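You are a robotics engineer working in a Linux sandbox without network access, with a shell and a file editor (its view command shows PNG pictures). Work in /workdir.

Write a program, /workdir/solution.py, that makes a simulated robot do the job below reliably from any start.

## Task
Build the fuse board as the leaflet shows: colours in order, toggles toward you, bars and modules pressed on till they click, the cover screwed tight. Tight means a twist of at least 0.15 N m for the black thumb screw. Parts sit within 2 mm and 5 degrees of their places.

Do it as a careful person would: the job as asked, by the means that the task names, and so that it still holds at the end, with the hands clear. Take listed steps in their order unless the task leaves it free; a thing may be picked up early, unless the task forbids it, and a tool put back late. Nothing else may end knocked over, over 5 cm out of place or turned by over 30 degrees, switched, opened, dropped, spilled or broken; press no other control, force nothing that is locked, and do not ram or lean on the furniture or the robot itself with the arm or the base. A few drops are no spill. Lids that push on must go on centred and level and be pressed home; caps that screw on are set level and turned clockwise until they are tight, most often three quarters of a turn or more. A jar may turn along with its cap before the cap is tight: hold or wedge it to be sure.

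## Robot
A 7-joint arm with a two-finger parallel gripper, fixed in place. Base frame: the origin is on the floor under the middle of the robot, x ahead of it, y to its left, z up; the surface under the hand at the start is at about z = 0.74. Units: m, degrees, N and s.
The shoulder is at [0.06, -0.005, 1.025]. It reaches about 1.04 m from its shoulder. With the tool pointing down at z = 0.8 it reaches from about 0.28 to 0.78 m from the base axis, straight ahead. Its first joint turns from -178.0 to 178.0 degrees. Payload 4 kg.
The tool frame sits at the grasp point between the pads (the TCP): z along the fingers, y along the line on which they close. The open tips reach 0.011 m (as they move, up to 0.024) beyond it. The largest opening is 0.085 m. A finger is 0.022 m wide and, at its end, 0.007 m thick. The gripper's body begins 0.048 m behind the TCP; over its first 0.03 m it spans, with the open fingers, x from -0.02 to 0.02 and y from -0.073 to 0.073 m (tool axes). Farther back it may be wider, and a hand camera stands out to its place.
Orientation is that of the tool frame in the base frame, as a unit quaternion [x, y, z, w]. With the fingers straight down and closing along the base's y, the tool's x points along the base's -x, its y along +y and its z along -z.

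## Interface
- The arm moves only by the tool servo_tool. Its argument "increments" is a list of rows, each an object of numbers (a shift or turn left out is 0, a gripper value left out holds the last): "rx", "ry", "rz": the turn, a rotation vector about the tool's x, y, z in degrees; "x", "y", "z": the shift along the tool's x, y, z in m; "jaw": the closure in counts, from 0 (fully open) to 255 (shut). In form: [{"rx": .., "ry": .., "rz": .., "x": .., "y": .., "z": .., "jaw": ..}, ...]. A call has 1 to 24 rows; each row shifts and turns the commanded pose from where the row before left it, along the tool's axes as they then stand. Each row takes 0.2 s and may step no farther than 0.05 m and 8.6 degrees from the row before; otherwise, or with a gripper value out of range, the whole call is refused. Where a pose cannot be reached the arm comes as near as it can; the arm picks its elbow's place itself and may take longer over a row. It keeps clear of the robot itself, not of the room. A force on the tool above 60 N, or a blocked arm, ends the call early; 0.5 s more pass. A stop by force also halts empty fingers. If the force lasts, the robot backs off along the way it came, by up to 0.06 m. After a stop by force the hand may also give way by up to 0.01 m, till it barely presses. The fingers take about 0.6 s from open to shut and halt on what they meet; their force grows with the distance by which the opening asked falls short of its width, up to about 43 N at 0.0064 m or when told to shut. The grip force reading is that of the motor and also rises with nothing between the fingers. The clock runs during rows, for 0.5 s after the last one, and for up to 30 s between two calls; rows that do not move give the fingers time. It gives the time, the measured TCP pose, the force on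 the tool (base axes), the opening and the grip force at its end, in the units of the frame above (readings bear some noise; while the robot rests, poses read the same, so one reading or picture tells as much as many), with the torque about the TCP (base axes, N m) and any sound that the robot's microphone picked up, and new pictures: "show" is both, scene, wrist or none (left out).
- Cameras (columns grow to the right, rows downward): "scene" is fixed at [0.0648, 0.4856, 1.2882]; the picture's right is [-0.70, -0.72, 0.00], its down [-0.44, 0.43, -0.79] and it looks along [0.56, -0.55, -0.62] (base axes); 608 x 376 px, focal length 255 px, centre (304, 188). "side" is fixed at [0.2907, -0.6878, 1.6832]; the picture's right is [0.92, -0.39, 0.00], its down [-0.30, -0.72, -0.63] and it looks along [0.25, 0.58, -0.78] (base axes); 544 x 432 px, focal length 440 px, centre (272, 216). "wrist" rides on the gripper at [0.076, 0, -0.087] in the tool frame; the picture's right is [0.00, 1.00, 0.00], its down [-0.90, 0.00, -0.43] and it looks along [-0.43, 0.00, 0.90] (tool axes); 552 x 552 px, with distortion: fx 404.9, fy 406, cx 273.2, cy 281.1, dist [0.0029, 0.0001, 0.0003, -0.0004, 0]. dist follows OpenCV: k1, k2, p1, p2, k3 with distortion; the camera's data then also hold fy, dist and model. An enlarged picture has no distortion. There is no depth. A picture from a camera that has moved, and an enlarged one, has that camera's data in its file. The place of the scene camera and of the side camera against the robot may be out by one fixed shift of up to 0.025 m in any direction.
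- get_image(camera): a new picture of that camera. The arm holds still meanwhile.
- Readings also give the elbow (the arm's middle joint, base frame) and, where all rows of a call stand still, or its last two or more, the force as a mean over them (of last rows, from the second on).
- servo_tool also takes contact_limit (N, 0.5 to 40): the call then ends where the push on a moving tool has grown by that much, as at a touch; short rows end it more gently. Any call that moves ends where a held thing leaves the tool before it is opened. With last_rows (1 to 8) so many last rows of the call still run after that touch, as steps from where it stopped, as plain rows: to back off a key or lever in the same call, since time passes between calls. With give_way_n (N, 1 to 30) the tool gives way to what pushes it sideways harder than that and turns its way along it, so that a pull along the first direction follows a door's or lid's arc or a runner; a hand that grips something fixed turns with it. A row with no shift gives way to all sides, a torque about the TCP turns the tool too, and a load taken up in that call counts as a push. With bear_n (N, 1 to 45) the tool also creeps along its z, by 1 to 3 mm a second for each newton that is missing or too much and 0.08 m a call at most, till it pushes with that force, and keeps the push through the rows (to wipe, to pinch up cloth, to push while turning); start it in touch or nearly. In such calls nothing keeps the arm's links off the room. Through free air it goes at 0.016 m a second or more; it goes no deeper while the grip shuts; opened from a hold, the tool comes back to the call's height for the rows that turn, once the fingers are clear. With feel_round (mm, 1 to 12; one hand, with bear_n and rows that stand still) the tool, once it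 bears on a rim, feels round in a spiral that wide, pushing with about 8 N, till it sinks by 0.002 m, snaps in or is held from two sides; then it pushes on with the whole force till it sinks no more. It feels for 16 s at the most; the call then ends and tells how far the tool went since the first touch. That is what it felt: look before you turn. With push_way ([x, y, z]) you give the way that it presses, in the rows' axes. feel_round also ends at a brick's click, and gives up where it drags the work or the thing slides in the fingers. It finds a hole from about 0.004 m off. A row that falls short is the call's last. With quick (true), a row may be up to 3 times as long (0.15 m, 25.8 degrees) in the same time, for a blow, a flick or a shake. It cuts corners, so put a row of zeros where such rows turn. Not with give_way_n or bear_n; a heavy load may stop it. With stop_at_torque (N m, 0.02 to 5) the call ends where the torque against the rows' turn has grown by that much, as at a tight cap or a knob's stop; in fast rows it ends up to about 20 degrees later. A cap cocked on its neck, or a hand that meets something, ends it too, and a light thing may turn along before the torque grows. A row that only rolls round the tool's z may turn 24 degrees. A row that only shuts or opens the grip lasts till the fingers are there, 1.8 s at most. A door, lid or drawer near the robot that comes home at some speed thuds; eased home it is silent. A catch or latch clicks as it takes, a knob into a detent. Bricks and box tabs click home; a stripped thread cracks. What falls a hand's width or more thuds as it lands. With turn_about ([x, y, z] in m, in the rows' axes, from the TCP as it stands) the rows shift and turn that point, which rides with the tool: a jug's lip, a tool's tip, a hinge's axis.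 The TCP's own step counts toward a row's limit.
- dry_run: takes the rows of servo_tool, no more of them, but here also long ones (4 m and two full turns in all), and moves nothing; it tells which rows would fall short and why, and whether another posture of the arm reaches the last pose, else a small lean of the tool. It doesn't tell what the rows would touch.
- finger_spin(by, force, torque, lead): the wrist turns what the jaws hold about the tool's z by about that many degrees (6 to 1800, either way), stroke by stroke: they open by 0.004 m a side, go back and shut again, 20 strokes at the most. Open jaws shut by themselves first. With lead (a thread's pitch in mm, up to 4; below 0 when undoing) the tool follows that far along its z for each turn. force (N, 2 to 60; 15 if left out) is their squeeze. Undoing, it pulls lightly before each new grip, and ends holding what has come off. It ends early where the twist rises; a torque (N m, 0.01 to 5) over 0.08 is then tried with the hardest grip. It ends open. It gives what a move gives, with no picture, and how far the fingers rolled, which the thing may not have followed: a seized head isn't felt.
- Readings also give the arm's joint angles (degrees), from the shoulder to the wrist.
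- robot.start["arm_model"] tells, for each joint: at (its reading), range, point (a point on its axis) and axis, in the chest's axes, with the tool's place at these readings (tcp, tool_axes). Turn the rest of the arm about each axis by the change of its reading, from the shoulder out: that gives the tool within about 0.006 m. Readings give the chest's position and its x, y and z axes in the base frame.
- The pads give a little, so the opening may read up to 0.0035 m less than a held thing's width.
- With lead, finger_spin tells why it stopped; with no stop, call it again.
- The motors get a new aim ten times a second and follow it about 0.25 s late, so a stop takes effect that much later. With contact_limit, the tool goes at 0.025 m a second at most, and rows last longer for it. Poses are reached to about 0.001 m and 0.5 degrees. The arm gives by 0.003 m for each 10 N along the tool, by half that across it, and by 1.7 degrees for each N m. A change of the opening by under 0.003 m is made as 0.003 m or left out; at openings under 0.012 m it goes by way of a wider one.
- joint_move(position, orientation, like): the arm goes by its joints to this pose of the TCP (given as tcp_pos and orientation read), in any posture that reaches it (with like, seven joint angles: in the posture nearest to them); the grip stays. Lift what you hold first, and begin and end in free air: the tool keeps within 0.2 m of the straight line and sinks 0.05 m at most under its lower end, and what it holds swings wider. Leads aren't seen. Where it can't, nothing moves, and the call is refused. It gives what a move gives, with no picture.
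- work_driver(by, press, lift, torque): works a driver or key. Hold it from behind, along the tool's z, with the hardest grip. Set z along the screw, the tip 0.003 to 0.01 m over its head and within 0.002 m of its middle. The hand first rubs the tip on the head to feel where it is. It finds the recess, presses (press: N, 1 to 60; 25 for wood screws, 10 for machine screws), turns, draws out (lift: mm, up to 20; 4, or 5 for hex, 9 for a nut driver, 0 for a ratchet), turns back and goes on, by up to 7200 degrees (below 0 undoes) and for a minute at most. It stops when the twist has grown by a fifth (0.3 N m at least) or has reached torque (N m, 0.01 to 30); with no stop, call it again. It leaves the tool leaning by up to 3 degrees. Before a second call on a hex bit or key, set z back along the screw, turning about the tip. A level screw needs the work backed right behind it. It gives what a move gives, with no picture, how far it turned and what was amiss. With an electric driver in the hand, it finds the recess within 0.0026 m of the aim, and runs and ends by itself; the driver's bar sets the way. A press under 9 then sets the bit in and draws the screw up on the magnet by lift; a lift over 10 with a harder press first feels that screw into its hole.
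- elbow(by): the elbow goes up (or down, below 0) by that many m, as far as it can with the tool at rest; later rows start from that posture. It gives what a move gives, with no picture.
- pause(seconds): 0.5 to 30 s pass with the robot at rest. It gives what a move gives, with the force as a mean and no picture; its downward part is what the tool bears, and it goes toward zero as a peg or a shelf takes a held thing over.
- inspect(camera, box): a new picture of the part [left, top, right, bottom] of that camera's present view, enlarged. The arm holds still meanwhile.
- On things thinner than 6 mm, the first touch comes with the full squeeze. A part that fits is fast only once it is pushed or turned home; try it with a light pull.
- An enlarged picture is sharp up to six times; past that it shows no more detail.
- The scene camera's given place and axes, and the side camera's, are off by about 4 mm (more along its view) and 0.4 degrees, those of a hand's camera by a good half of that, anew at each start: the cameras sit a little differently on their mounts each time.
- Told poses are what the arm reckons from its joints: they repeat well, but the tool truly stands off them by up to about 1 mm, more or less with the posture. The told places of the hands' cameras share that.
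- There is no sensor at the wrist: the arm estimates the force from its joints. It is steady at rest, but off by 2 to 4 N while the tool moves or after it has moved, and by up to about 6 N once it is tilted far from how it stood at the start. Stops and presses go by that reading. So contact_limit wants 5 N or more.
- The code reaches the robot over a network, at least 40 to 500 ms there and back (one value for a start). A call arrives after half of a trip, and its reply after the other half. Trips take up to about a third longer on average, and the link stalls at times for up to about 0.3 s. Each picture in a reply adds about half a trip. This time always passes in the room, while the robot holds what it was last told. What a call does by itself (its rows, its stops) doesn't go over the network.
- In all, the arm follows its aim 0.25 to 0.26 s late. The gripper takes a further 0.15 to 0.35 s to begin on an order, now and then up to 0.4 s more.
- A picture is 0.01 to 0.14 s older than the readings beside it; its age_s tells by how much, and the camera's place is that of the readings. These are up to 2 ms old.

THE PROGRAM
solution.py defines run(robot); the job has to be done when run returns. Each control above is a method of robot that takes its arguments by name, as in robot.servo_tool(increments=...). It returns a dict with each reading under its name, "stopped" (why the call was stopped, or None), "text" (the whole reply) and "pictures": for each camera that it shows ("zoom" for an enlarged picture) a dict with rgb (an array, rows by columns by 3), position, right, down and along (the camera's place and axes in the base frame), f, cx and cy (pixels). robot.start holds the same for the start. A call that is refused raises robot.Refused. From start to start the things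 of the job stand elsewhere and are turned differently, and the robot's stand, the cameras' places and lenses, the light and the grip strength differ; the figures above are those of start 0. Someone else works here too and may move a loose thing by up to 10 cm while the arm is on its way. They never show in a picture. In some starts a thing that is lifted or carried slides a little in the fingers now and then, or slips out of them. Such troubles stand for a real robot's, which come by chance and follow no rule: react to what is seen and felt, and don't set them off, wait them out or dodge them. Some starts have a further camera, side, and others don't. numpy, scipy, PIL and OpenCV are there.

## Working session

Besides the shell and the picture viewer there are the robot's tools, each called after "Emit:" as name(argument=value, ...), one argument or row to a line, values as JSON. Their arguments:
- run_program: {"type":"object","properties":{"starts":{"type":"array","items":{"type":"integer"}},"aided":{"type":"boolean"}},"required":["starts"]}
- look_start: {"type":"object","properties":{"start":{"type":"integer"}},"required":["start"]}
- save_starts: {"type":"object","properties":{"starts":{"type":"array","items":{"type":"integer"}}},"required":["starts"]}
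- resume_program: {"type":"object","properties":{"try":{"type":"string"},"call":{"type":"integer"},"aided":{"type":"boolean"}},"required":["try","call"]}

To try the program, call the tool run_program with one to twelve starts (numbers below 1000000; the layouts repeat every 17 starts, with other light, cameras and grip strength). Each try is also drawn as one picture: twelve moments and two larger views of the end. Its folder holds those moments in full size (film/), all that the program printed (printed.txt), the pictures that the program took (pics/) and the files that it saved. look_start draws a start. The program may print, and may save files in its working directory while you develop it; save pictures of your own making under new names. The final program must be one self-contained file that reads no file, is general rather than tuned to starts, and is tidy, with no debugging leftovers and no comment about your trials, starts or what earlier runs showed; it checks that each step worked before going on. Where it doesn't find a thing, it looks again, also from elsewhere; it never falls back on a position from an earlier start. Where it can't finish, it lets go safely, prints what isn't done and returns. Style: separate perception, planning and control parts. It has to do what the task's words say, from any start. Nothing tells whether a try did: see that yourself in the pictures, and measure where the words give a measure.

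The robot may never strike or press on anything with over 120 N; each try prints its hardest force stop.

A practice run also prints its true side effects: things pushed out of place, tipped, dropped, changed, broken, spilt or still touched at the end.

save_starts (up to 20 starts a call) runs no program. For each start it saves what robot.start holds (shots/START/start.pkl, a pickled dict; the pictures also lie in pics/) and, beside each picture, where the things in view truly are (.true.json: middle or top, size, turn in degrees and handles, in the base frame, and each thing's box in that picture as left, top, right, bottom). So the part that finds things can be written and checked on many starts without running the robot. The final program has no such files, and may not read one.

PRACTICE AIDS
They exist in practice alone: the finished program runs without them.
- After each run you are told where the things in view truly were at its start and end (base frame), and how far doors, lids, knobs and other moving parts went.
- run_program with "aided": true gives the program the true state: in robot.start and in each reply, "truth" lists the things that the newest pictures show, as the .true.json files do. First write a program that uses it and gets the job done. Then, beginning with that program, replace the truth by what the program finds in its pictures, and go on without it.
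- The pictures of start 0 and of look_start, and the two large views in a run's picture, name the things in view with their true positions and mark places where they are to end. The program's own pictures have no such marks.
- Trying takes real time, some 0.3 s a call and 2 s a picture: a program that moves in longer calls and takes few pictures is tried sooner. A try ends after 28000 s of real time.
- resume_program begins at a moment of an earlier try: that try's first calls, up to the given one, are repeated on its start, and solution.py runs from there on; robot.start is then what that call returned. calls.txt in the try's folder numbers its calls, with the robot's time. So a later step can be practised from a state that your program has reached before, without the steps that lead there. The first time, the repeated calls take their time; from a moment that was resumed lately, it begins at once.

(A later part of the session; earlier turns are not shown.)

```bash
cd /workdir && cat src/b_parts.py && cat src/g_control.py
```

```text
# ======================================================================================
# The kit, in mm. Each part's z points up as it is fitted, and its y to the rear of the case
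# ======================================================================================

SIDES = (-1, 1)
PITCH = 18
RAIL_Y = -22
FLOOR_Z = 23.5
WALL_Z = 54
NOTCH_X = (-90, -30, 30, 90)
POST_X = 123
KNOB_TOP = 17.5 * MM
KNOB_WIDTH = 25.4 * MM
THREAD_PITCH = 0.8 * MM


def frustum(levels, colour, x=0.0, y=0.0):
    """Rectangles about one upright axis, given as (half length, half width, height)."""
    return Solid([(x + i * a, y + j * b, z) for a, b, z in levels for i in SIDES for j in SIDES], colour)


def fence(x, y, half_x, half_y, thick, z, colour):
    return ([block((x - half_x, x + half_x), (y + s * (half_y - thick), y + s * half_y), z, colour) for s in SIDES]
            + [block((x + s * (half_x - thick), x + s * half_x), (y - half_y + thick, y + half_y - thick), z, colour)
               for s in SIDES])


def case_shape():
    solids = [block(146, 96, (0, 20), "wood", bevel=1.5), block(137, 84, (20, FLOOR_Z), "white"),
              block(137, (-84, -81), (FLOOR_Z, WALL_Z), "white"), block(134, (81, 84), (FLOOR_Z, 32), "white"),
              block(108, (RAIL_Y - 13.5, RAIL_Y + 13.5), (FLOOR_Z, 24.5), "steel")]
    stops = [-134] + [x + s * 11 for x in NOTCH_X for s in SIDES] + [134]
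    solids += [block(stops[k:k + 2], (81, 84), (32, WALL_Z), "white") for k in range(0, 10, 2)]
    for s, label in zip(SIDES, ("blue", "green")):
        solids += [block((s * 134, s * 137), (-81, 84), (FLOOR_Z, WALL_Z), "white"),
                   block((s * 12, s * 100), (42, 56), (FLOOR_Z, 33), "white"),
                   disc((s * 24, 49), 2, 33, 3.05, "black"), disc((s * 88, 49), 2, 33, 3.05, "black"),
                   patch((s * 50.5, s * 61.5), (27.5, 38.5), FLOOR_Z, label),
                   block(108, (RAIL_Y + s * 12.7, RAIL_Y + s * 17.5), (29.5, 30.5), "steel"),
                   prism([(s * 108.4, FLOOR_Z), (s * 114.2, FLOOR_Z), (s * 114.2, 43.5), (s * 112.3, 45.5),
                          (s * 110.3, 45.5), (s * 108.4, 43.5)], 1, (RAIL_Y - 22, RAIL_Y + 22), "black"),
                   lathe((s * POST_X, RAIL_Y), 2, [(6.5, FLOOR_Z), (6.5, 88)], "white", sides=20),
                   disc((s * POST_X, RAIL_Y), 2, 88, 4.15, "brass"),
                   disc((s * POST_X, RAIL_Y), 2, 88.05, 2.75, "black")]
    return Shape(solids, 3 * MM)


def cover_shape():
    top = (34, 36.6)
    solids = fence(0, 0, 137, 84, 3, (0, 34), "white")
    solids += [block(137, (-84, RAIL_Y - 23.3), top, "white"), block(137, (RAIL_Y + 23.3, 84), top, "white"),
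               frustum([(45, 7, 36.6), (45, 7, 52.6), (43, 5, 54.6)], "grey", y=25)]
    for s in SIDES:
        solids += [block((s * 108.8, s * 137), (RAIL_Y - 23.3, RAIL_Y + 23.3), top, "white"),
                   disc((s * POST_X, RAIL_Y), 2, 36.6, 3.1, "black")]
    return Shape(solids, 3 * MM)


def housing(half_width, half_length, colour, bevel):
    """What breakers and blanks share: two feet astride the rail, the shoulders and the nose."""
    foot, middle = (half_length - 17.9) / 2, (half_length + 17.9) / 2
    nose = frustum([(half_width, 22.5, 42), (half_width, 22.5, 68), (half_width - bevel[0], 22.5 - bevel[1], 70)], colour)
    return [block(half_width, half_length, (6, 42), colour), nose] + [
        frustum([(half_width - 1.2, foot - 1.8, 0), (half_width, foot, 2.7), (half_width, foot, 6)], colour, y=s * middle)
        for s in SIDES]


def module_shape(poles):
    half = poles * PITCH / 2 - 0.2
    solids = housing(half, 41, "white", (0, 1.9))
    solids += [prism([(-17, 70), (-3, 70), (-11, 78), (-15.5, 77)], 0, (2.2 - half, half - 2.2), "own"),
               patch(half - 1, (12.5, 20), 70, "own")]
    for x in (np.arange(poles) - (poles - 1) / 2) * PITCH:
        solids += [patch((x - 4.5, x + 4.5), (-35.3, -30.7), 42, "black"), disc((x, 32.7), 2, 42.5, 3.1, "steel")]
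    return Shape(solids)


def entry_shape():
    solids = [block(10.65, 1.85, (3.2, 25.7), "black")]
    for s in SIDES:
        solids += [prism([(s * 1.85, 25.7), (s * 7, 25.7), (s * 7, 0), (s * 3.6, 0), (s * 1.85, 3.1)], 0, (-15, 15), "black"),
                   disc((0, 13.7), 1, s * 7.2, 7.4, "black")]
    return Shape(solids, 1.2 * MM)


def bar_shape():
    solids = [block(42, 7, (0, 15), "own", bevel=1), block(38.5, 3.65, (14, 21.6), "brass")]
    solids += [lathe((s * 32, 0), 2, [(2.95, 0), (2.95, -6.2), (1.7, -8)], "own", sides=12) for s in SIDES]
    solids += [lathe((11 * k, 0), 2, [(2.5, 21.6), (2.5, 23.2)], "steel", sides=10) for k in range(-3, 4)]
    return Shape(solids)


def comb_shape():
    teeth = [frustum([(4, 1.7, 0), (4, 1.7, -5.8), (2.4, 0.5, -8.7)], "copper", x=k * PITCH) for k in range(-3, 4)]
    return Shape([block(62.8, 4.8, (0, 7), "red"), block(15, 4.8, (7, 20), "red")] + teeth)


def screw_shape():
    return Shape([lathe((0, 0), 2, [(11.3, 5), (12.7, 5.8), (12.7, 15.7), (11.5, 17.5)], "black", sides=24),
                  lathe((0, 0), 2, [(5.5, 0), (5.5, 5)], "steel", sides=12),
                  lathe((0, 0), 2, [(2.45, 0), (2.45, -13.3)], "steel", sides=10)], 1.5 * MM)


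MODULE_NESTS = ([(47 * (k - 2.5), 0, 1) for k in range(6)]
                + [(92.5, 114, 1), (36.5, 114, 1), (-31.5, 114, 2), (-105.5, 114, 2)])
ENTRY_NESTS = (-96, -32, 32, 96)


def module_tray_shape():
    solids = [block(142, (-113, 161), (0, 9), "wood")]
    for x, y, poles in MODULE_NESTS:
        half, span = poles * PITCH / 2 + 0.7, (y - 17, y + 17)
        solids += [block((x + s * half, x + s * (half + 6)), span, (9, 26), "wood") for s in SIDES]
        solids.append(block((x - half, x + half), span, (9, 15), "wood"))
    solids += fence(-56, -86, 65, 9, 6, (9, 16), "wood")
    for x in (52.5, 112.5):
        solids += fence(x, -86, 9, 9, 6, (9, 22.5), "wood")
    return Shape(solids, 4 * MM)


def cover_tray_shape():
    solids = [block(142, (-67, 217), (0, 9), "wood")]
    for x in ENTRY_NESTS:
        solids += fence(x, 0, 20.8, 12.7, 5, (9, 13.5), "wood")
    for s in SIDES:
        solids += fence(s * 64, -47.8, 41.8, 9.7, 6, (9, 17.5), "wood")
    return Shape(solids, 4 * MM)


def leaflet_shape():
    slices = [(z, z * 0.33) for z in np.linspace(0, 295, 7)]
    return Shape([prism([(y0, z0), (200 - y0, z0), (y1, z1), (200 - y1, z1)], 0, (-212.5, 212.5), "white")
                  for (z0, y0), (z1, y1) in zip(slices, slices[1:])], 6 * MM)


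class Kind:
    """A sort of thing: its shape, the colour of its marked faces and the turns that leave it alike."""

    def __init__(self, name, shape, colour=None, symmetry=1):
        self.name, self.shape, self.colour = name, shape, colour
        self.symmetries = [turned(Z, 360 * k / symmetry) for k in range(symmetry)]
        self.round = symmetry > 2

    def nearest(self, frame, other):
        """Of the poses that look like `frame`, the one turned least from `other`."""
        return max((frame @ s for s in self.symmetries), key=lambda f: np.sum(f[:3, :3] * other[:3, :3]))

    def gap(self, a, b):
        distance = gap(a, b, self.shape.middle)[0]
        return distance, angle_between(a[:3, 2], b[:3, 2]) if self.round else gap(self.nearest(a, b), b)[1]


class Thing:
    """One thing on the table, with its last known pose and the doubt about that, in metres.

    Once it has a seat, it moves with the seat's base."""

    def __init__(self, kind, frame=None):
        self.kind, self.shape, self._pose = kind, kind.shape, frame
        self.seat = self.last_seen = None
        self.doubt = 2 * MM

    @property
    def frame(self):
        base = np.eye(4) if self.seat is None else self.seat.base.frame
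        return None if base is None or self._pose is None else base @ self._pose

    @frame.setter
    def frame(self, frame):
        self._pose = frame if self.seat is None else inverse(self.seat.base.frame) @ frame

    @property
    def middle(self):
        return carry(self.frame, self.shape.middle)

    @property
    def boxes(self):
        return self.shape.boxes.at(self.frame)

    def adjust(self, frame, about, error):
        """Moves the thing along the table toward a measured pose, as far as the error of that merits."""
        gain = self.doubt ** 2 / (self.doubt ** 2 + error ** 2)
        step = twist(inverse(about) @ frame @ inverse(self.frame) @ about) * (1, 1, 0, 0, 0, 1)
        self.frame = squared(about @ untwist(gain * step) @ inverse(about) @ self.frame)
        self.doubt *= math.sqrt(1 - gain)

    def settle(self, seat, place):
        self.seat, self._pose = seat, place

    def lose(self):
        self.last_seen = self.middle
        self.seat = self._pose = None


CASE = Kind("case", case_shape())
COVER = Kind("cover", cover_shape())
MODULE_TRAY = Kind("module tray", module_tray_shape())
COVER_TRAY = Kind("cover tray", cover_tray_shape())
LEAFLET = Kind("leaflet", leaflet_shape())
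ONE_POLE, TWO_POLE, BAR = module_shape(1), module_shape(2), bar_shape()
BARS = [Kind(colour + " bar", BAR, colour, symmetry=2) for colour in ("blue", "green")]
MODULES = [Kind("red isolator", TWO_POLE, "red"), Kind("teal leakage module", TWO_POLE, "teal")] + [
    Kind(colour + " breaker", ONE_POLE, colour) for colour in ("black", "yellow", "blue", "orange", "purple", "green")]
BLANK = Kind("blank", Shape(housing(8.8, 27, "grey", (1.45, 1.45))), symmetry=2)
ENTRY = Kind("cable entry", entry_shape(), symmetry=2)
COMB = Kind("comb", comb_shape(), symmetry=2)
SCREW = Kind("thumb screw", screw_shape(), symmetry=24)
SPOT = Kind("spot", Shape([block(125, 125, (0, 60), "anything")], 0.1))


@functools.lru_cache(maxsize=2)
def assembly(base, *parts):
    """A thing and the parts seated in it, as one kind."""
    solids = list(base.shape.solids)
    for part in parts:
        place = inverse(base.frame) @ part.frame
        solids += [Solid(carry(place, s.corners) / MM, part.kind.colour if s.colour == "own" else s.colour, s.paint)
                   for s in part.shape.solids]
    return Kind(base.kind.name, Shape(solids, base.shape.spacing)) if parts else base.kind


class Seat:
    """Where a part belongs on another thing, and how it goes in.

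    Its heights over home are given in mm: the part passes other things from `depth` on, has to be
    well aimed from `gate` on, and slides freely to below `catch`. There a push of `force` clicks it
    home. `upright` is how much it matters that the hand stands straight."""

    def __init__(self, base, kind, place, depth, catch, gate=None, force=0, upright=0.5):
        self.base, self.kind, self.place, self.force, self.upright = base, kind, shift_mm(*place), force, upright
        self.depth, self.gate, self.catch = depth * MM, (gate or depth) * MM, catch * MM
        self.in_row = kind in MODULES or kind is BLANK

    @property
    def frame(self):
        return self.base.frame @ self.place

    def holds(self, place):
        """Whether a part at this pose on the base sits right. A screw only has to stand in its hole."""
        offset = (place - self.place)[:3, 3]
        if self.kind is SCREW:
            return np.linalg.norm(offset[:2]) < 2.2 * MM and offset[2] < self.catch + MM
        distance, angle = self.kind.gap(place, self.place)
        return distance < 2 * MM and angle < 5

    def twins(self):
        """The poses in which the part looks right here, in the frame of the base."""
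        return [self.place @ twin for twin in self.kind.symmetries[::3 if self.kind.round else 1]]


def leaflet_seats(case):
    """The seats in the case, in the leaflet's order."""
    seats = [Seat(case, kind, (x, 49, 33), 8, 4, force=26) for kind, x in zip(BARS, (-56, 56))]
    seats += [Seat(case, ENTRY, (x, 82.5, 27.8), 26.2, 2, upright=4) for x in NOTCH_X]
    left = -108
    for kind in MODULES + [BLANK] * 2:
        width = PITCH * (2 if kind.shape is TWO_POLE else 1)
        seats.append(Seat(case, kind, (left + width / 2, RAIL_Y, 24.5), 70, 8.5, gate=7, force=28, upright=6))
        left += width
    seats += [Seat(case, COMB, (9, RAIL_Y - 33, 66.5), 8.7, 4.5, force=24, upright=6),
              Seat(case, COVER, (0, 0, WALL_Z), 48, 2.6, gate=7)]
    return seats + [Seat(case, SCREW, (s * POST_X, RAIL_Y, WALL_Z + 36.6), 13.3, 7.3, upright=1.5) for s in SIDES]


def comb_stand(module_tray):
    """The slot in the tray that holds the comb upright."""
    return Seat(module_tray, COMB, (-56, -86, 18), 7, 4)


# ======================================================================================
# Control: the hand and its camera
# ======================================================================================

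JAW_STEP = 0.334 * MM
MOST_ROWS = 24


class Setback(Exception):
    """Something did not go as planned; the step may be tried again."""


class Refusal(Setback):
    """The robot would not make a move."""


class Surprise(Setback):
    """Things are not where they were thought to be; the hand may keep what it holds while plans are made afresh."""


class Hand:
    """Moves the tool by poses, and keeps the latest readings."""

    def __init__(self, robot):
        self.robot, self.hold, self.clicks = robot, None, 0
        self._note(robot.start)
        self.aim = self.tool

    def _note(self, reply):
        self.tool = pose(reply["tcp_pos"], Rotation.from_quat(reply["orientation"]).as_matrix())
        self.opening, self.stopped = reply["gripper_width"], reply.get("stopped")
        self.joints, self.push = reply["joint angles"], reply["wrist_force"][2]
        heard = str(reply.get("heard"))
        self.clicks += ("snap" in heard or "click" in heard) - ("pop" in heard)
        if self.hold:
            self.hold.thing.frame = self.tool @ self.hold.frame

    @property
    def wound_up(self):
        """Whether the wrist is bent back or turned so far that it will soon meet its ends."""
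        return self.joints[5] < 0 or abs(self.joints[4]) > 135

    def _call(self, control, **arguments):
        try:
            self._note(control(**arguments))
        except self.robot.Refused as refusal:
            self.aim = self.tool
            raise Refusal(f"the robot refused a move ({refusal})") from refusal
        if self.stopped:
            self.aim = self.tool
        if self.hold and self.opening < self.hold.width - 5.5 * MM:
            self.hold.thing.lose()
            self.hold = None
            raise Setback("it slipped out of the fingers")
        return not self.stopped

    def servo(self, tools, opening=None, **options):
        """Steps through commanded poses; False if the arm was stopped. What is held stays held."""
        for first in range(0, len(tools), MOST_ROWS):
            rows = []
            for tool in tools[first:first + MOST_ROWS]:
                step = twist(inverse(self.aim) @ tool)
                rows.append(dict(zip(("x", "y", "z", "rx", "ry", "rz"), np.r_[step[:3], np.degrees(step[3:])].tolist())))
                self.aim = tool
            if opening is not None and self.hold is None:
                rows[0]["jaw"] = int(np.clip(round((FULL_OPENING - opening) / JAW_STEP), 0, 255))
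            if not self._call(self.robot.servo_tool, increments=rows, **options):
                return False
        return True

    def anchor(self):
        """In free air the commanded pose is close to the measured one; True if it was thought to be."""
        distance, angle = gap(self.aim, self.tool)
        if distance > 2 * MM or angle > 1:
            self.aim = self.tool
        return self.aim is not self.tool

    def line(self, goal, step=0.015, **options):
        """Goes straight to a commanded pose."""
        start = self.aim
        change = twist(inverse(start) @ goal)
        count = math.ceil(max(np.linalg.norm(change[:3]) / step, np.linalg.norm(change[3:]) / 0.1, 1e-3))
        return self.servo([start @ untwist(change * (k + 1) / count) for k in range(count)], **options)

    def lower(self, distance, limit, step=0.004):
        """Goes down until something pushes back; True if nothing did."""
        return self.line(raised(self.aim, -distance), step, contact_limit=limit)

    def bear(self, force, rows=8, **options):
        """Pushes straight down with a force."""
        self.servo([self.aim] * rows, bear_n=force, push_way=(-self.tool[2, :3]).tolist(), **options)
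        self.aim = self.tool

    def nudge_down(self, force):
        """Pushes down in small steps up to a force, but not on after a click or once the fingers slide."""
        height, clicks = self.tool[2, 3], self.clicks
        for _ in range(9):
            moved = self.servo([raised(self.aim, -2 * MM)])
            if not moved or self.push > force or self.clicks > clicks or height - self.tool[2, 3] > 1.8 * MM:
                break
        self.aim = self.tool

    def steer(self, goal, way, stages, limit=8.0, point=(0, 0, 0)):
        """Goes along a direction to a goal in stages. Each takes out some of the error that the last one
        left at a point of the tool."""
        left = way * (way @ (self.tool - goal)[:3, 3])
        mark, shift, swing = self.aim, np.zeros(3), np.zeros(3)
        for k in range(1, stages + 1):
            shift += 0.6 * (carry(mark, point) - carry(self.tool, point))
            swing += 0.3 * twist(inverse(self.tool) @ mark)[3:]
            mark = pose(left * (1 - k / stages)) @ goal
            if not self.line(pose(shift) @ mark @ untwist(np.r_[0, 0, 0, swing]), 0.004, contact_limit=limit):
                return False
        return True

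    def follow(self, corners, opening=None, pace=1.0):
        """Travels by way of the corners of a route; False if it did not get to the last one."""
        starts = [self.aim] + corners[:-1]
        tools = np.concatenate([sweep(a, b, 0.034 * pace, 7.5 * pace, eased=True) for a, b in zip(starts, corners)])
        if not self.servo(tools, opening):
            return False
        if not self.anchor() and gap(self.tool, corners[-1])[0] < 0.02:
            self.line(corners[-1], 0.008)
            self.anchor()
        distance, angle = gap(self.tool, corners[-1])
        return distance < 4 * MM and angle < 2.5

    def jump(self, goal, joints):
        """Goes by the joints, which also sets the arm's posture; False if the robot found no way."""
        self.aim = goal
        with contextlib.suppress(Refusal):
            return self._call(self.robot.joint_move, position=goal[:3, 3].tolist(), like=joints.tolist(),
                              orientation=Rotation.from_matrix(goal[:3, :3]).as_quat().tolist())
        return False

    def roll(self, angle, **options):
        """Turns about the tool's axis."""
        count = max(1, math.ceil(abs(angle) / 23))
        return self.servo([self.aim @ turned(Z, angle * (k + 1) / count) for k in range(count)], **options)

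    def twist_tight(self, angle, torque):
        """Turns what is between the fingers by an angle at most; True if it held against the torque."""
        self._call(self.robot.finger_spin, by=float(angle), force=20, torque=torque, lead=THREAD_PITCH / MM)
        self.aim = self.tool
        return "torque asked" in str(self.stopped)

    def set_opening(self, opening):
        self.servo([self.aim], opening)


class Camera:
    """Takes enlarged pictures with the hand's camera, and corrects its told place."""

    def __init__(self, hand):
        self.hand, self.correction, self.gains = hand, np.eye(4), 1.0
        self.lens = hand.robot.start["pictures"]["wrist"]
        self.told_mount, self.mounts = inverse(hand.tool) @ self.told(self.lens), []

    @staticmethod
    def told(data):
        left, _, right = np.linalg.svd(np.c_[data["right"], data["down"], data["along"]])
        return pose(data["position"], left @ right)

    @property
    def mount(self):
        return self.told_mount @ self.correction

    def snap(self, target=None, radius=None):
        """A picture of the whole view, or of so much of it as shows a sphere round the target."""
        size = len(self.lens["rgb"])
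        middle, half = np.full(2, size / 2), size // 2
        if target is not None:
            local = carry(inverse(self.hand.tool @ self.mount), target)
            middle = local[:2] / max(local[2], 0.02) * self.lens["f"] + (self.lens["cx"], self.lens["cy"])
            half = int(np.clip(radius / max(local[2], 0.02) * self.lens["f"], size / 10, size // 2))
        left, top = (int(value) for value in np.clip(middle - half, 0, size - 2 * half))
        data = self.hand.robot.inspect(camera="wrist", box=[left, top, left + 2 * half, top + 2 * half])["pictures"]["zoom"]
        told = self.told(data)
        self.mounts.append(twist(inverse(self.hand.tool) @ told))
        self.told_mount = untwist(np.median(self.mounts[:15], 0))
        return Picture(np.ascontiguousarray(data["rgb"]), told @ self.correction, data["f"], (data["cx"] - 0.5, data["cy"] - 0.5),
                       told @ inverse(self.told_mount), self.hand.opening, self.gains)
```

```bash
cd /workdir && cat src/d_vision.py
```

```text
# ======================================================================================
# Perception: pictures, and the fitting of shapes to their colours and edges
# ======================================================================================

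# How each shade looks to the camera, in light and in shadow.
SHADES = {
    "mat": [(150, 178, 154), (112, 140, 114), (62, 84, 62), (186, 206, 190)],
    "wood": [(180, 148, 106), (222, 194, 142), (122, 88, 46), (196, 176, 140), (76, 54, 26), (130, 106, 74)],
    "light": [(230, 228, 224), (196, 194, 194), (180, 182, 192), (190, 182, 168)],
    "grey": [(150, 142, 128), (130, 130, 134), (116, 106, 92)],
    "dark": [(78, 78, 82), (46, 45, 44), (20, 19, 16), (66, 62, 54)],
    "red": [(200, 52, 50), (226, 92, 84), (120, 24, 20)],
    "orange": [(236, 140, 50), (240, 172, 90), (190, 96, 20)],
    "yellow": [(232, 214, 70), (238, 228, 120), (180, 150, 30)],
    "green": [(50, 150, 64), (120, 200, 130), (24, 92, 30)],
    "teal": [(60, 176, 178), (110, 200, 200), (24, 110, 110)],
    "blue": [(66, 110, 206), (120, 160, 226), (32, 60, 130)],
    "purple": [(140, 70, 190), (184, 134, 216), (84, 36, 116)],
}

# How well each colour of a surface agrees with each shade seen in its place.
AGREEMENT = {
    "mat": {"mat": 1, "dark": 0.35},
    "wood": {"wood": 1, "dark": 0.4, "grey": 0.25, "orange": 0.5, "yellow": 0.3},
    "white": {"light": 1, "grey": 1, "dark": 0.35, "wood": 0.3, "mat": 0.1},
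    "grey": {"light": 0.9, "grey": 1, "dark": 0.85, "mat": 0.1, "wood": 0.1},
    "black": {"dark": 1, "grey": 0.6},
    "steel": {"light": 1, "grey": 1, "dark": 0.8, "wood": 0.5, "mat": 0.5},
    "brass": {"yellow": 1, "wood": 0.9, "orange": 0.9, "light": 0.7, "dark": 0.5, "grey": 0.4},
    "copper": {"orange": 1, "wood": 1, "red": 0.7, "light": 0.7, "yellow": 0.5, "dark": 0.3},
    "red": {"red": 1, "orange": 0.3, "dark": 0.1},
    "orange": {"orange": 1, "wood": 0.3, "red": 0.3},
    "yellow": {"yellow": 1, "wood": 0.2},
    "green": {"green": 1, "mat": 0.15, "dark": 0.1},
    "teal": {"teal": 1, "mat": 0.1},
    "blue": {"blue": 1, "dark": 0.1},
    "purple": {"purple": 1},
    "anything": dict.fromkeys(SHADES, 1),
}
COLOURS = list(AGREEMENT) + ["own"]
AGREES = np.array([[row.get(shade, 0) for shade in SHADES] for row in AGREEMENT.values()], np.float32)
MAT_RGB = np.array((146, 170, 146))
EDGE_BINS = 6


def shade_features(rgb):
    rgb = np.asarray(rgb, np.float32)
    level = rgb.max(-1) + 25
    return np.stack([(rgb[..., 0] - rgb[..., 1]) / level, (rgb[..., 1] - rgb[..., 2]) / level, 0.2 * np.log(level)], -1)


def classify(rgb):
    samples = shade_features([sample for samples in SHADES.values() for sample in samples])
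    shade = np.array([k for k, samples in enumerate(SHADES.values()) for _ in samples], np.uint8)
    return shade[(shade_features(rgb) @ samples.T - (samples ** 2).sum(1) / 2).argmax(-1)]


def palette(kind):
    """Colour numbers of a shape's solids as they are on this kind of thing."""
    return np.array([*range(len(AGREEMENT)), COLOURS.index(kind.colour or "anything")], np.uint8)


class Canvas:
    """A camera's depth map and colour map, into which shapes are drawn."""

    def __init__(self, size, focal, centre):
        self.size, self.focal, self.centre = size, focal, centre
        self.across, self.down = ((np.arange(size, dtype=np.float32) - np.float32(c)) / np.float32(focal) for c in centre)
        self.depth = np.full((size, size), np.inf, np.float32)
        self.colour = np.zeros((size, size), np.uint8)

    def draw(self, shape, seen_at):
        """Draws a shape whose pose in the camera's frame is `seen_at`."""
        for solid in shape.solids:
            corners = carry(seen_at, solid.corners)
            if corners[:, 2].max() < 0.01:
                continue
            pixels = corners[:, :2] / np.maximum(corners[:, 2:], 0.002) * self.focal + self.centre
            (left, top), (right, bottom) = np.clip([pixels.min(0), pixels.max(0) + 1], 0, self.size).astype(int)
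            if left == right or top == bottom:
                continue
            normals = solid.planes[:, :3] @ seen_at[:3, :3].T
            heights = solid.planes[:, 3] - normals @ seen_at[:3, 3]
            slopes = (-normals / np.where(abs(heights) < 1e-7, 1e-7, heights)[:, None]).astype(np.float32)
            nearness = (slopes[:, 0, None] * self.across[left:right])[:, None] + (
                slopes[:, 1, None] * self.down[top:bottom] + slopes[:, 2, None])[:, :, None]
            enter = nearness[heights > 0].min(0, initial=np.inf)
            depth = self.depth[top:bottom, left:right]
            hit = (enter > nearness[heights <= 0].max(0, initial=0)) & (enter > 1 / depth) & (enter < 200)
            depth[hit] = 1 / enter[hit]
            self.colour[top:bottom, left:right][hit] = COLOURS.index(solid.colour)


class Picture:
    """One picture of the hand's camera. Its maps of shade, edge and depth are at half size."""

    def __init__(self, rgb, frame, focal, centre, tool, opening, gains=1.0):
        self.rgb, self.frame, self.focal, self.centre = rgb, frame, focal, np.array(centre, float)
        self.tool, self.opening, self.gains = tool, opening, gains
        self.size = len(rgb) // 2
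        self.eye = frame[:3, 3]
        self._layers = {}

    def project(self, points):
        """Pixels and depths of points in the base frame."""
        local = (points - self.eye) @ self.frame[:3, :3]
        depth = np.maximum(local[..., 2], 0.002)
        return local[..., :2] / depth[..., None] * self.focal + self.centre, depth

    def cells(self, pixels):
        """Flat indices into the half-size maps, and which pixels lie within the picture."""
        cell = ((pixels + 0.5) / 2).astype(np.int32)
        inside = ((cell > 0) & (cell < self.size - 1)).all(-1)
        return np.where(inside, cell[..., 1] * self.size + cell[..., 0], 0), inside

    def shows(self, point, margin=0.0):
        pixel, depth = self.project(point)
        return (abs(pixel - self.size) < self.size + (margin * self.focal / depth)[..., None]).all(-1) & (depth > 0.02)

    def canvas(self):
        return Canvas(self.size, self.focal / 2, (self.centre - 0.5) / 2)

    def small(self):
        small = cv2.resize(self.rgb, (self.size, self.size), interpolation=cv2.INTER_AREA)
        return cv2.GaussianBlur(small, (0, 0), 0.5)

    def shades(self):
        return classify(self.small * np.float32(self.gains))

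    def edge_distances(self):
        """For each direction of an edge, the distance to the nearest one, in quarters of a cell."""
        toned = cv2.LUT(self.small, TONE.astype(np.uint8))
        dx, dy = (cv2.Sobel(toned, cv2.CV_16S, *order) for order in ((1, 0), (0, 1)))
        edges = cv2.Canny(dx, dy, 40, 80, L2gradient=True) > 0
        dx, dy = dx.astype(np.float32), dy.astype(np.float32)
        direction = np.arctan2(2 * (dx * dy).sum(-1), (dx * dx - dy * dy).sum(-1)) / 2 * EDGE_BINS / math.pi
        maps = []
        for k in range(EDGE_BINS):
            alike = abs((direction - k + EDGE_BINS / 2) % EDGE_BINS - EDGE_BINS / 2) < 0.9
            distance = cv2.distanceTransform((~(edges & alike)).astype(np.uint8), cv2.DIST_L2, 3)
            maps.append(np.minimum(distance * 4, 255).astype(np.uint8).ravel())
        return np.array(maps)

    def finger_depth(self):
        canvas = self.canvas()
        if self.opening is not None:
            canvas.draw(finger_shape(round(self.opening, 3)), inverse(self.frame) @ self.tool)
        return canvas.depth

    def layer(self, thing):
        """The cells that a thing covers, with its depth and colour there."""
        key = thing.frame.tobytes()
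        if self._layers.get(thing, (None,))[0] != key:
            canvas = self.canvas()
            if self.shows(thing.middle, 1.5 * thing.shape.radius):
                canvas.draw(thing.shape, inverse(self.frame) @ thing.frame)
            cells = np.flatnonzero(canvas.depth < np.inf).astype(np.int32)
            self._layers[thing] = key, (cells, canvas.depth.flat[cells], palette(thing.kind)[canvas.colour.flat[cells]])
        return self._layers[thing][1]

    def edges_near(self, pixels, along, reach):
        """The way to the likeliest edge across from each point, in pixels, and that edge's contrast."""
        normal = along[:, ::-1] * (1, -1)
        steps = np.arange(-reach - 2, reach + 3)
        line = (pixels[:, None] + steps[:, None] * normal[:, None]).astype(np.float32)
        profile = sum(TONE[cv2.remap(self.rgb, line + np.float32(k * along[:, None]), None, cv2.INTER_LINEAR,
                                     borderMode=cv2.BORDER_REPLICATE)] for k in (-3, -1.5, 0, 1.5, 3)) / 5
        slope = ndimage.gaussian_filter1d(profile, 0.9, axis=1, order=1, mode="nearest")[:, 1:-1]
        slope = np.sqrt((slope ** 2).sum(-1))
        before, here, after = slope[:, :-2], slope[:, 1:-1], slope[:, 2:]
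        peak = (here > before) & (here >= after) & (here > 2)
        offset = steps[2:-2] + peak * 0.5 * (before - after) / np.minimum(before - 2 * here + after, -1e-6)
        merit = peak * here / (here + 8) * np.exp(-(offset / reach) ** 2)
        best = np.arange(len(merit)), merit.argmax(1)
        return normal, offset[best], (peak * here)[best]


# A tone curve that lifts the contrast within dark things.
TONE = (255 * ((np.arange(256) + 6) / 261) ** 0.7).astype(np.float32)


@functools.lru_cache(maxsize=None)
def finger_shape(opening):
    boxes = finger_boxes(opening).grown(0.5 * MM)
    signs = np.array(list(itertools.product(SIDES, repeat=3)))
    return Shape([Solid((centre + (signs * half) @ axes.T) / MM, "anything")
                  for centre, axes, half in zip(boxes.centres, boxes.axes, boxes.halves)], 0.1)


class View:
    """A picture together with what is expected in it: the table, the known things and the fingers."""

    def __init__(self, picture, things, table):
        self.picture = picture
        canvas = picture.canvas()
        rays = np.stack(np.broadcast_arrays(canvas.across, canvas.down[:, None], np.float32(1)), -1).reshape(-1, 3)
        rays = rays @ picture.frame[:3, :3].T.astype(np.float32)
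        depth = np.float32(TABLE_Z - picture.eye[2]) / np.minimum(rays[:, 2], -1e-3)
        on_table = table.holds(picture.eye[:2] + rays[:, :2] * depth[:, None])
        colour = np.where(on_table, COLOURS.index("mat"), COLOURS.index("anything"))
        depth += 0.01
        for thing in things:
            cells, near, paint = picture.layer(thing)
            front = near < depth[cells]
            depth[cells[front]], colour[cells[front]] = near[front], paint[front]
        self.shades = picture.shades.ravel()
        self.explained = AGREES[colour, self.shades]
        self.depth = cv2.erode(np.minimum(depth.reshape(canvas.depth.shape), picture.finger_depth),
                               np.ones((3, 3), np.uint8)).ravel()

    def in_sight(self, points):
        """The cells at which points appear, whether nothing known hides them, and their depths."""
        pixels, depth = self.picture.project(points)
        cells, inside = self.picture.cells(pixels)
        return cells, inside & (depth < self.depth[cells] + 3 * MM), depth


class Table:
    """The outline of the mat, as half planes."""

    def __init__(self, corners):
        self.planes = ConvexHull(corners).equations

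    def holds(self, points, margin=0.0):
        inside = np.ones(points.shape[:-1], bool)
        for a, b, c in self.planes:
            inside &= points[..., 0] * a + points[..., 1] * b < -c - margin
        return inside


def visible_edges(shape, eye):
    """The edge points of a shape that show from an eye in its frame, and which are on its outline."""
    facing = np.einsum("nki,ni->nk", shape.edge_normals, unit(eye - shape.edge_points))
    outline = facing[:, 0] * facing[:, 1] < 0
    chosen = np.flatnonzero(np.where(shape.edge_sharp, facing.max(1) > 0.05, outline))
    chosen = chosen[~shape.hides(eye, shape.edge_points[chosen])]
    return chosen, outline[chosen]


class Aspects:
    """Samples of a shape's faces and edges as it looks from each side, worked out when first needed."""

    COUNT = 160

    def __init__(self, shape):
        self.shape = shape
        self.ready = np.zeros(7 ** 3, bool)
        self.faces, self.edges, self.along = np.zeros((3, 7 ** 3, self.COUNT, 3), np.float32)
        self.colours = np.zeros((7 ** 3, self.COUNT), np.uint8)
        self.face_weights = np.zeros((7 ** 3, self.COUNT), np.float32)

    def index(self, directions):
        steps = np.round(3 * directions / abs(directions).max(1, keepdims=True)).astype(int)
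        index = (steps + 3) @ (49, 7, 1)
        for k in np.unique(index[~self.ready[index]]):
            self._work_out(k)
        return index

    def _work_out(self, k):
        shape, random = self.shape, np.random.default_rng(k)
        look = -unit(np.array(np.unravel_index(k, (7, 7, 7))) - 3 + (0.02, 0.03, 0.05))
        right = unit(np.cross(look, (0.48, 0.6, 0.64)))
        distance = 0.25 + shape.radius
        camera = pose(shape.middle - distance * look, np.c_[right, np.cross(look, right), look])
        canvas = Canvas(64, 30 * distance / shape.radius, (31.5, 31.5))
        canvas.draw(shape, inverse(camera))
        rows, columns = np.nonzero(canvas.depth < np.inf)
        colours = canvas.colour[rows, columns]
        share = np.bincount(colours)[colours] ** -0.4 * np.where(colours == COLOURS.index("own"), 1.5, 1)
        picks = np.searchsorted(np.cumsum(share) / share.sum(), (np.arange(self.COUNT) * 0.618034 + 0.3) % 1)
        rows, columns = rows[picks], columns[picks]
        rays = np.c_[canvas.across[columns], canvas.down[rows], np.ones(self.COUNT)]
        self.faces[k] = carry(camera, rays * canvas.depth[rows, columns, None])
        self.colours[k] = colours[picks]
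        self.face_weights[k] = len(colours) / canvas.focal ** 2 * distance ** 2 / shape.radius ** 2
        chosen, outline = visible_edges(shape, camera[:3, 3])
        share = np.linalg.norm(np.cross(shape.edge_along[chosen], look), axis=1) * (1 + outline)
        picks = chosen[np.searchsorted(np.cumsum(share) / share.sum(), (np.arange(self.COUNT) * 0.618034 + random.random()) % 1)]
        self.edges[k], self.along[k] = shape.edge_points[picks], shape.edge_along[picks]
        self.ready[k] = True


aspects_of = functools.lru_cache(maxsize=None)(Aspects)


def compare(kind, frames, views, samples, blur):
    """For many poses at once: the share of the thing in sight, how well its colours agree, how much
    of the pictures it explains that nothing else does, and how near its edges lie to seen ones."""
    aspects, colours = aspects_of(kind.shape), palette(kind)
    turns, places = frames[:, :3, :3].astype(np.float32), frames[:, None, :3, 3].astype(np.float32)
    sums = np.zeros((7, len(frames)))
    for view in views:
        picture = view.picture
        near = np.flatnonzero(picture.shows(turns @ kind.shape.middle + places[:, 0], kind.shape.radius))
        if not len(near):
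            continue
        back, place = turns[near].transpose(0, 2, 1), places[near]
        index = aspects.index((back @ (picture.eye - place[:, 0])[..., None])[..., 0] - kind.shape.middle)
        cells, seen, _ = view.in_sight(aspects.faces[index, :samples] @ back + place)
        agrees = AGREES[colours[aspects.colours[index, :samples]], view.shades[cells]] * seen
        size = aspects.face_weights[index, 0]
        sums[:4, near] += (seen.mean(1), agrees.mean(1), size * (agrees - view.explained[cells] * seen).mean(1), size * seen.mean(1))
        if blur:
            points = aspects.edges[index, :samples] @ back + place
            cells, seen, depth = view.in_sight(points)
            normal = np.cross(points - picture.eye, aspects.along[index, :samples] @ back) @ picture.frame[:3, :2]
            bins = np.round(np.arctan2(normal[..., 1], normal[..., 0]) * EDGE_BINS / math.pi).astype(int) % EDGE_BINS
            apart = picture.edge_distances[bins, cells] / (4 + 2 * blur * picture.focal / depth)
            sums[4:6, near] += (seen.mean(1), (np.exp(-apart ** 2) * seen).mean(1))
    sight = sums[0] + 0.3
    return sums[0], sums[1] / sight, sums[2] / (sums[3] + 0.3 * sums[3] / np.maximum(sums[0], 1e-6) + 1e-6), sums[5] / (sums[4] + 0.3)


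def likeness(kind, frames, views, samples=48, blur=None):
    _, agreement, news, edges = compare(kind, frames, views, samples, blur)
    sunk = np.maximum(TABLE_Z - (frames[:, 2, :3] @ kind.shape.hull.T).min(1) - frames[:, 2, 3] - 2 * MM, 0)
    return agreement + news + edges - 20 * sunk


FREE = np.array([0.02, 0.02, 0.02, 0.5, 0.5, 0.5])
STANDING = np.array([0.02, 0.02, 0.0005, 0.001, 0.001, 0.5])
IN_HAND = np.array([0.0007, 0.0003, 0.004, 0.01, 0.05, 0.01])
UNMOVED = np.array([0.001, 0.001, 0.0004, 0.001, 0.001, 0.007])
NESTED = np.array([0.002, 0.002, 0.001, 0.02, 0.02, 0.03])


class Fit:
    """A pose fitted to the edges in some views, with measures of how well it accounts for them.

    `slack` tells how far it may shift and turn from the guess, along the axes of the frame `axes`. In each
    view it may look shifted by a little more, and nearer or farther by what its size may be wrong."""

    def __init__(self, kind, guess, views, slack=FREE, axes=None, reaches=(4, 2.5, 1.5, 0.8, 0.5), size_error=0.5 * MM):
        self.kind, self.frame, middle = kind, guess, carry(guess, kind.shape.middle)
        self.axes = pose(middle, guess[:3, :3]) if axes is None else axes
        self.views = [view for view in views if view.picture.shows(middle, kind.shape.radius)]
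        self.rays = [middle - view.picture.eye for view in self.views]
        spreads = [np.eye(3) * (0.3 * MM) ** 2 + np.outer(ray, ray) * (size_error / kind.shape.radius) ** 2 for ray in self.rays]
        self.stiffness = linalg.block_diag(np.diag(slack ** -2.0), *map(np.linalg.inv, spreads))
        self.state = np.zeros(len(self.stiffness))
        self.support = 0.0
        for reach in reaches:
            self._improve(guess, reach * MM)
        self.sight, self.agreement, self.news, _ = (
            float(value[0]) for value in compare(kind, self.frame[None], self.views, Aspects.COUNT, None))
        self.marked = self._marks_agree()
        self.score = self.agreement + self.news + 2 * self.support + 0.5 * self.marked

    def as_seen_in(self, picture):
        """The pose with the small shift that suits one picture, as the arm stood for it."""
        for view, ray, shift in zip(self.views, map(unit, self.rays), self.state[6:].reshape(-1, 3)):
            if view.picture is picture:
                return pose(shift - ray * (ray @ shift)) @ self.frame
        return self.frame

    def _marks_agree(self):
        """The share of the thing's own colour that shows where it should."""
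        aspects, own, agreeing, seen = aspects_of(self.kind.shape), COLOURS.index("own"), 0.0, 0.0
        if self.kind.colour is None:
            return 1.0
        for view in self.views:
            k = aspects.index(carry(inverse(self.frame), view.picture.eye[None]) - self.kind.shape.middle)[0]
            cells, shown, _ = view.in_sight(carry(self.frame, aspects.faces[k, aspects.colours[k] == own]))
            agreeing += AGREES[palette(self.kind)[own], view.shades[cells[shown]]].sum()
            seen += shown.sum()
        return float(agreeing / (seen + 2))

    def _improve(self, guess, reach):
        rows = [self._measure(k, reach) for k in range(len(self.views))]
        rows = [row for row in rows if row is not None]
        if not rows:
            return
        slopes, misses, weights, scales, fine, counts = (np.concatenate(column) for column in zip(*rows))
        step = np.zeros(len(self.state))
        for _ in range(6):
            trust = weights / (1 + ((misses - slopes @ step) / scales) ** 2) ** 2 / scales ** 2
            normal = slopes.T @ (slopes * trust[:, None]) + self.stiffness
            step = np.linalg.solve(normal, slopes.T @ (trust * misses) - self.stiffness @ self.state)
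        self.state += step
        self.frame = squared(self.axes @ untwist(self.state[:6]) @ inverse(self.axes) @ guess)
        self.support = float((fine * np.exp(-((misses - slopes @ step) / scales) ** 2 / 2) * counts).sum() / (counts.sum() + 10))

    def _measure(self, k, reach):
        """How far the seen edges lie from the shape's in one view, and how the unknowns move them."""
        view, shape = self.views[k], self.kind.shape
        picture, own = view.picture, slice(6 + 3 * k, 9 + 3 * k)
        frame = pose(self.state[own]) @ self.frame
        chosen, outline = visible_edges(shape, carry(inverse(frame), picture.eye))
        points = carry(frame, shape.edge_points[chosen])
        _, seen, depth = view.in_sight(points)
        if seen.sum() < 8:
            return None
        chosen, outline, points, depth = chosen[seen], outline[seen], points[seen], depth[seen]
        pixels = picture.project(points)[0]
        along = picture.project(points + 0.1 * MM * shape.edge_along[chosen] @ frame[:3, :3].T)[0] - pixels
        length = np.linalg.norm(along, axis=1) * depth / (0.1 * MM * picture.focal)
        scale = picture.focal / np.median(depth)
        reach = int(np.clip(round(reach * scale), 2, 30))
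        normal, misses, contrast = picture.edges_near(pixels, unit(along), reach)
        push = np.c_[normal * picture.focal, -((pixels - picture.centre) * normal).sum(1)] / depth[:, None]
        push = push @ picture.frame[:3, :3].T
        centre = carry(self.axes, self.state[:3])
        slopes = np.zeros((len(points), len(self.state)))
        slopes[:, :3] = push @ self.axes[:3, :3]
        slopes[:, 3:6] = np.cross(points - centre, push) @ self.axes[:3, :3]
        slopes[:, own] = push
        counts = np.minimum(length, 1) * (1 + outline)
        weights = counts * contrast / (contrast + 6) * min(1, 60 / len(points))
        return slopes, misses, weights, np.full(len(points), max(0.8, reach / 3)), contrast / (contrast + 2), counts


def spun(frames, middle, shifts, turns):
    """Poses shifted and turned about a body's middle, both along the base's axes."""
    out = frames.copy()
    out[:, :3, :3] = Rotation.from_rotvec(turns).as_matrix() @ frames[:, :3, :3]
    out[:, :3, 3] += shifts + (frames[:, :3, :3] - out[:, :3, :3]) @ middle
    return out


def distinct(kind, frames, scores, count, apart):
    """The indices of the best poses, leaving out those that lie close to a better one."""
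    order = np.argsort(-scores)[:30 * count]
    marks = np.array([[0, 0, 0], [0, 0, 1], [0, 0, 0] if kind.round else [1, 0, 0]]) * kind.shape.radius * 0.6
    spots = [np.einsum("nij,mj->nmi", frames[order, :3, :3], carry(s, marks + kind.shape.middle))
             + frames[order, None, :3, 3] for s in kind.symmetries[:1 if kind.round else None]]
    free, kept = np.ones(len(order), bool), []
    while free.any() and len(kept) < count:
        k = free.argmax()
        kept.append(order[k])
        for twin in spots:
            free &= np.linalg.norm(twin - spots[0][k], axis=2).max(1) > apart
    return np.array(kept)


def search(kind, frames, views, shift, angle, standing=False, keep=4):
    """Fits from the most promising of many rough poses, which may be off by `shift` and `angle`."""
    random = np.random.default_rng(1)
    scores = np.concatenate([likeness(kind, frames[k:k + 2000], views, 40) for k in range(0, len(frames), 2000)])
    mask = np.array([1, 1, 0, 0, 0, 1]) if standing else np.ones(6)
    for count, scale in ((40, 1), (30, 0.8), (20, 0.6), (14, 0.45), (10, 0.33), (8, 0.25), (8, 0.18)):
        frames = frames[distinct(kind, frames, scores, count, 2 * shift * max(scale, 0.5))]
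        tries = 400 // count
        noise = random.normal(size=(len(frames), tries, 6)) * mask * scale * np.repeat((shift, math.radians(angle)), 3)
        noise *= random.random((len(frames), tries, 6)) < 0.6
        noise[:, 0] = 0
        noise = noise.reshape(-1, 6)
        frames = spun(np.repeat(frames, tries, 0), kind.shape.middle, noise[:, :3], noise[:, 3:])
        scores = likeness(kind, frames, views, 48 if scale > 0.5 else 96, shift * scale * 0.6)
        best = scores.reshape(-1, tries).argmax(1) + np.arange(0, len(scores), tries)
        frames, scores = frames[best], scores[best]
    return [Fit(kind, frame, views, STANDING if standing else FREE)
            for frame in frames[distinct(kind, frames, scores, keep, shift / 2)]]
```

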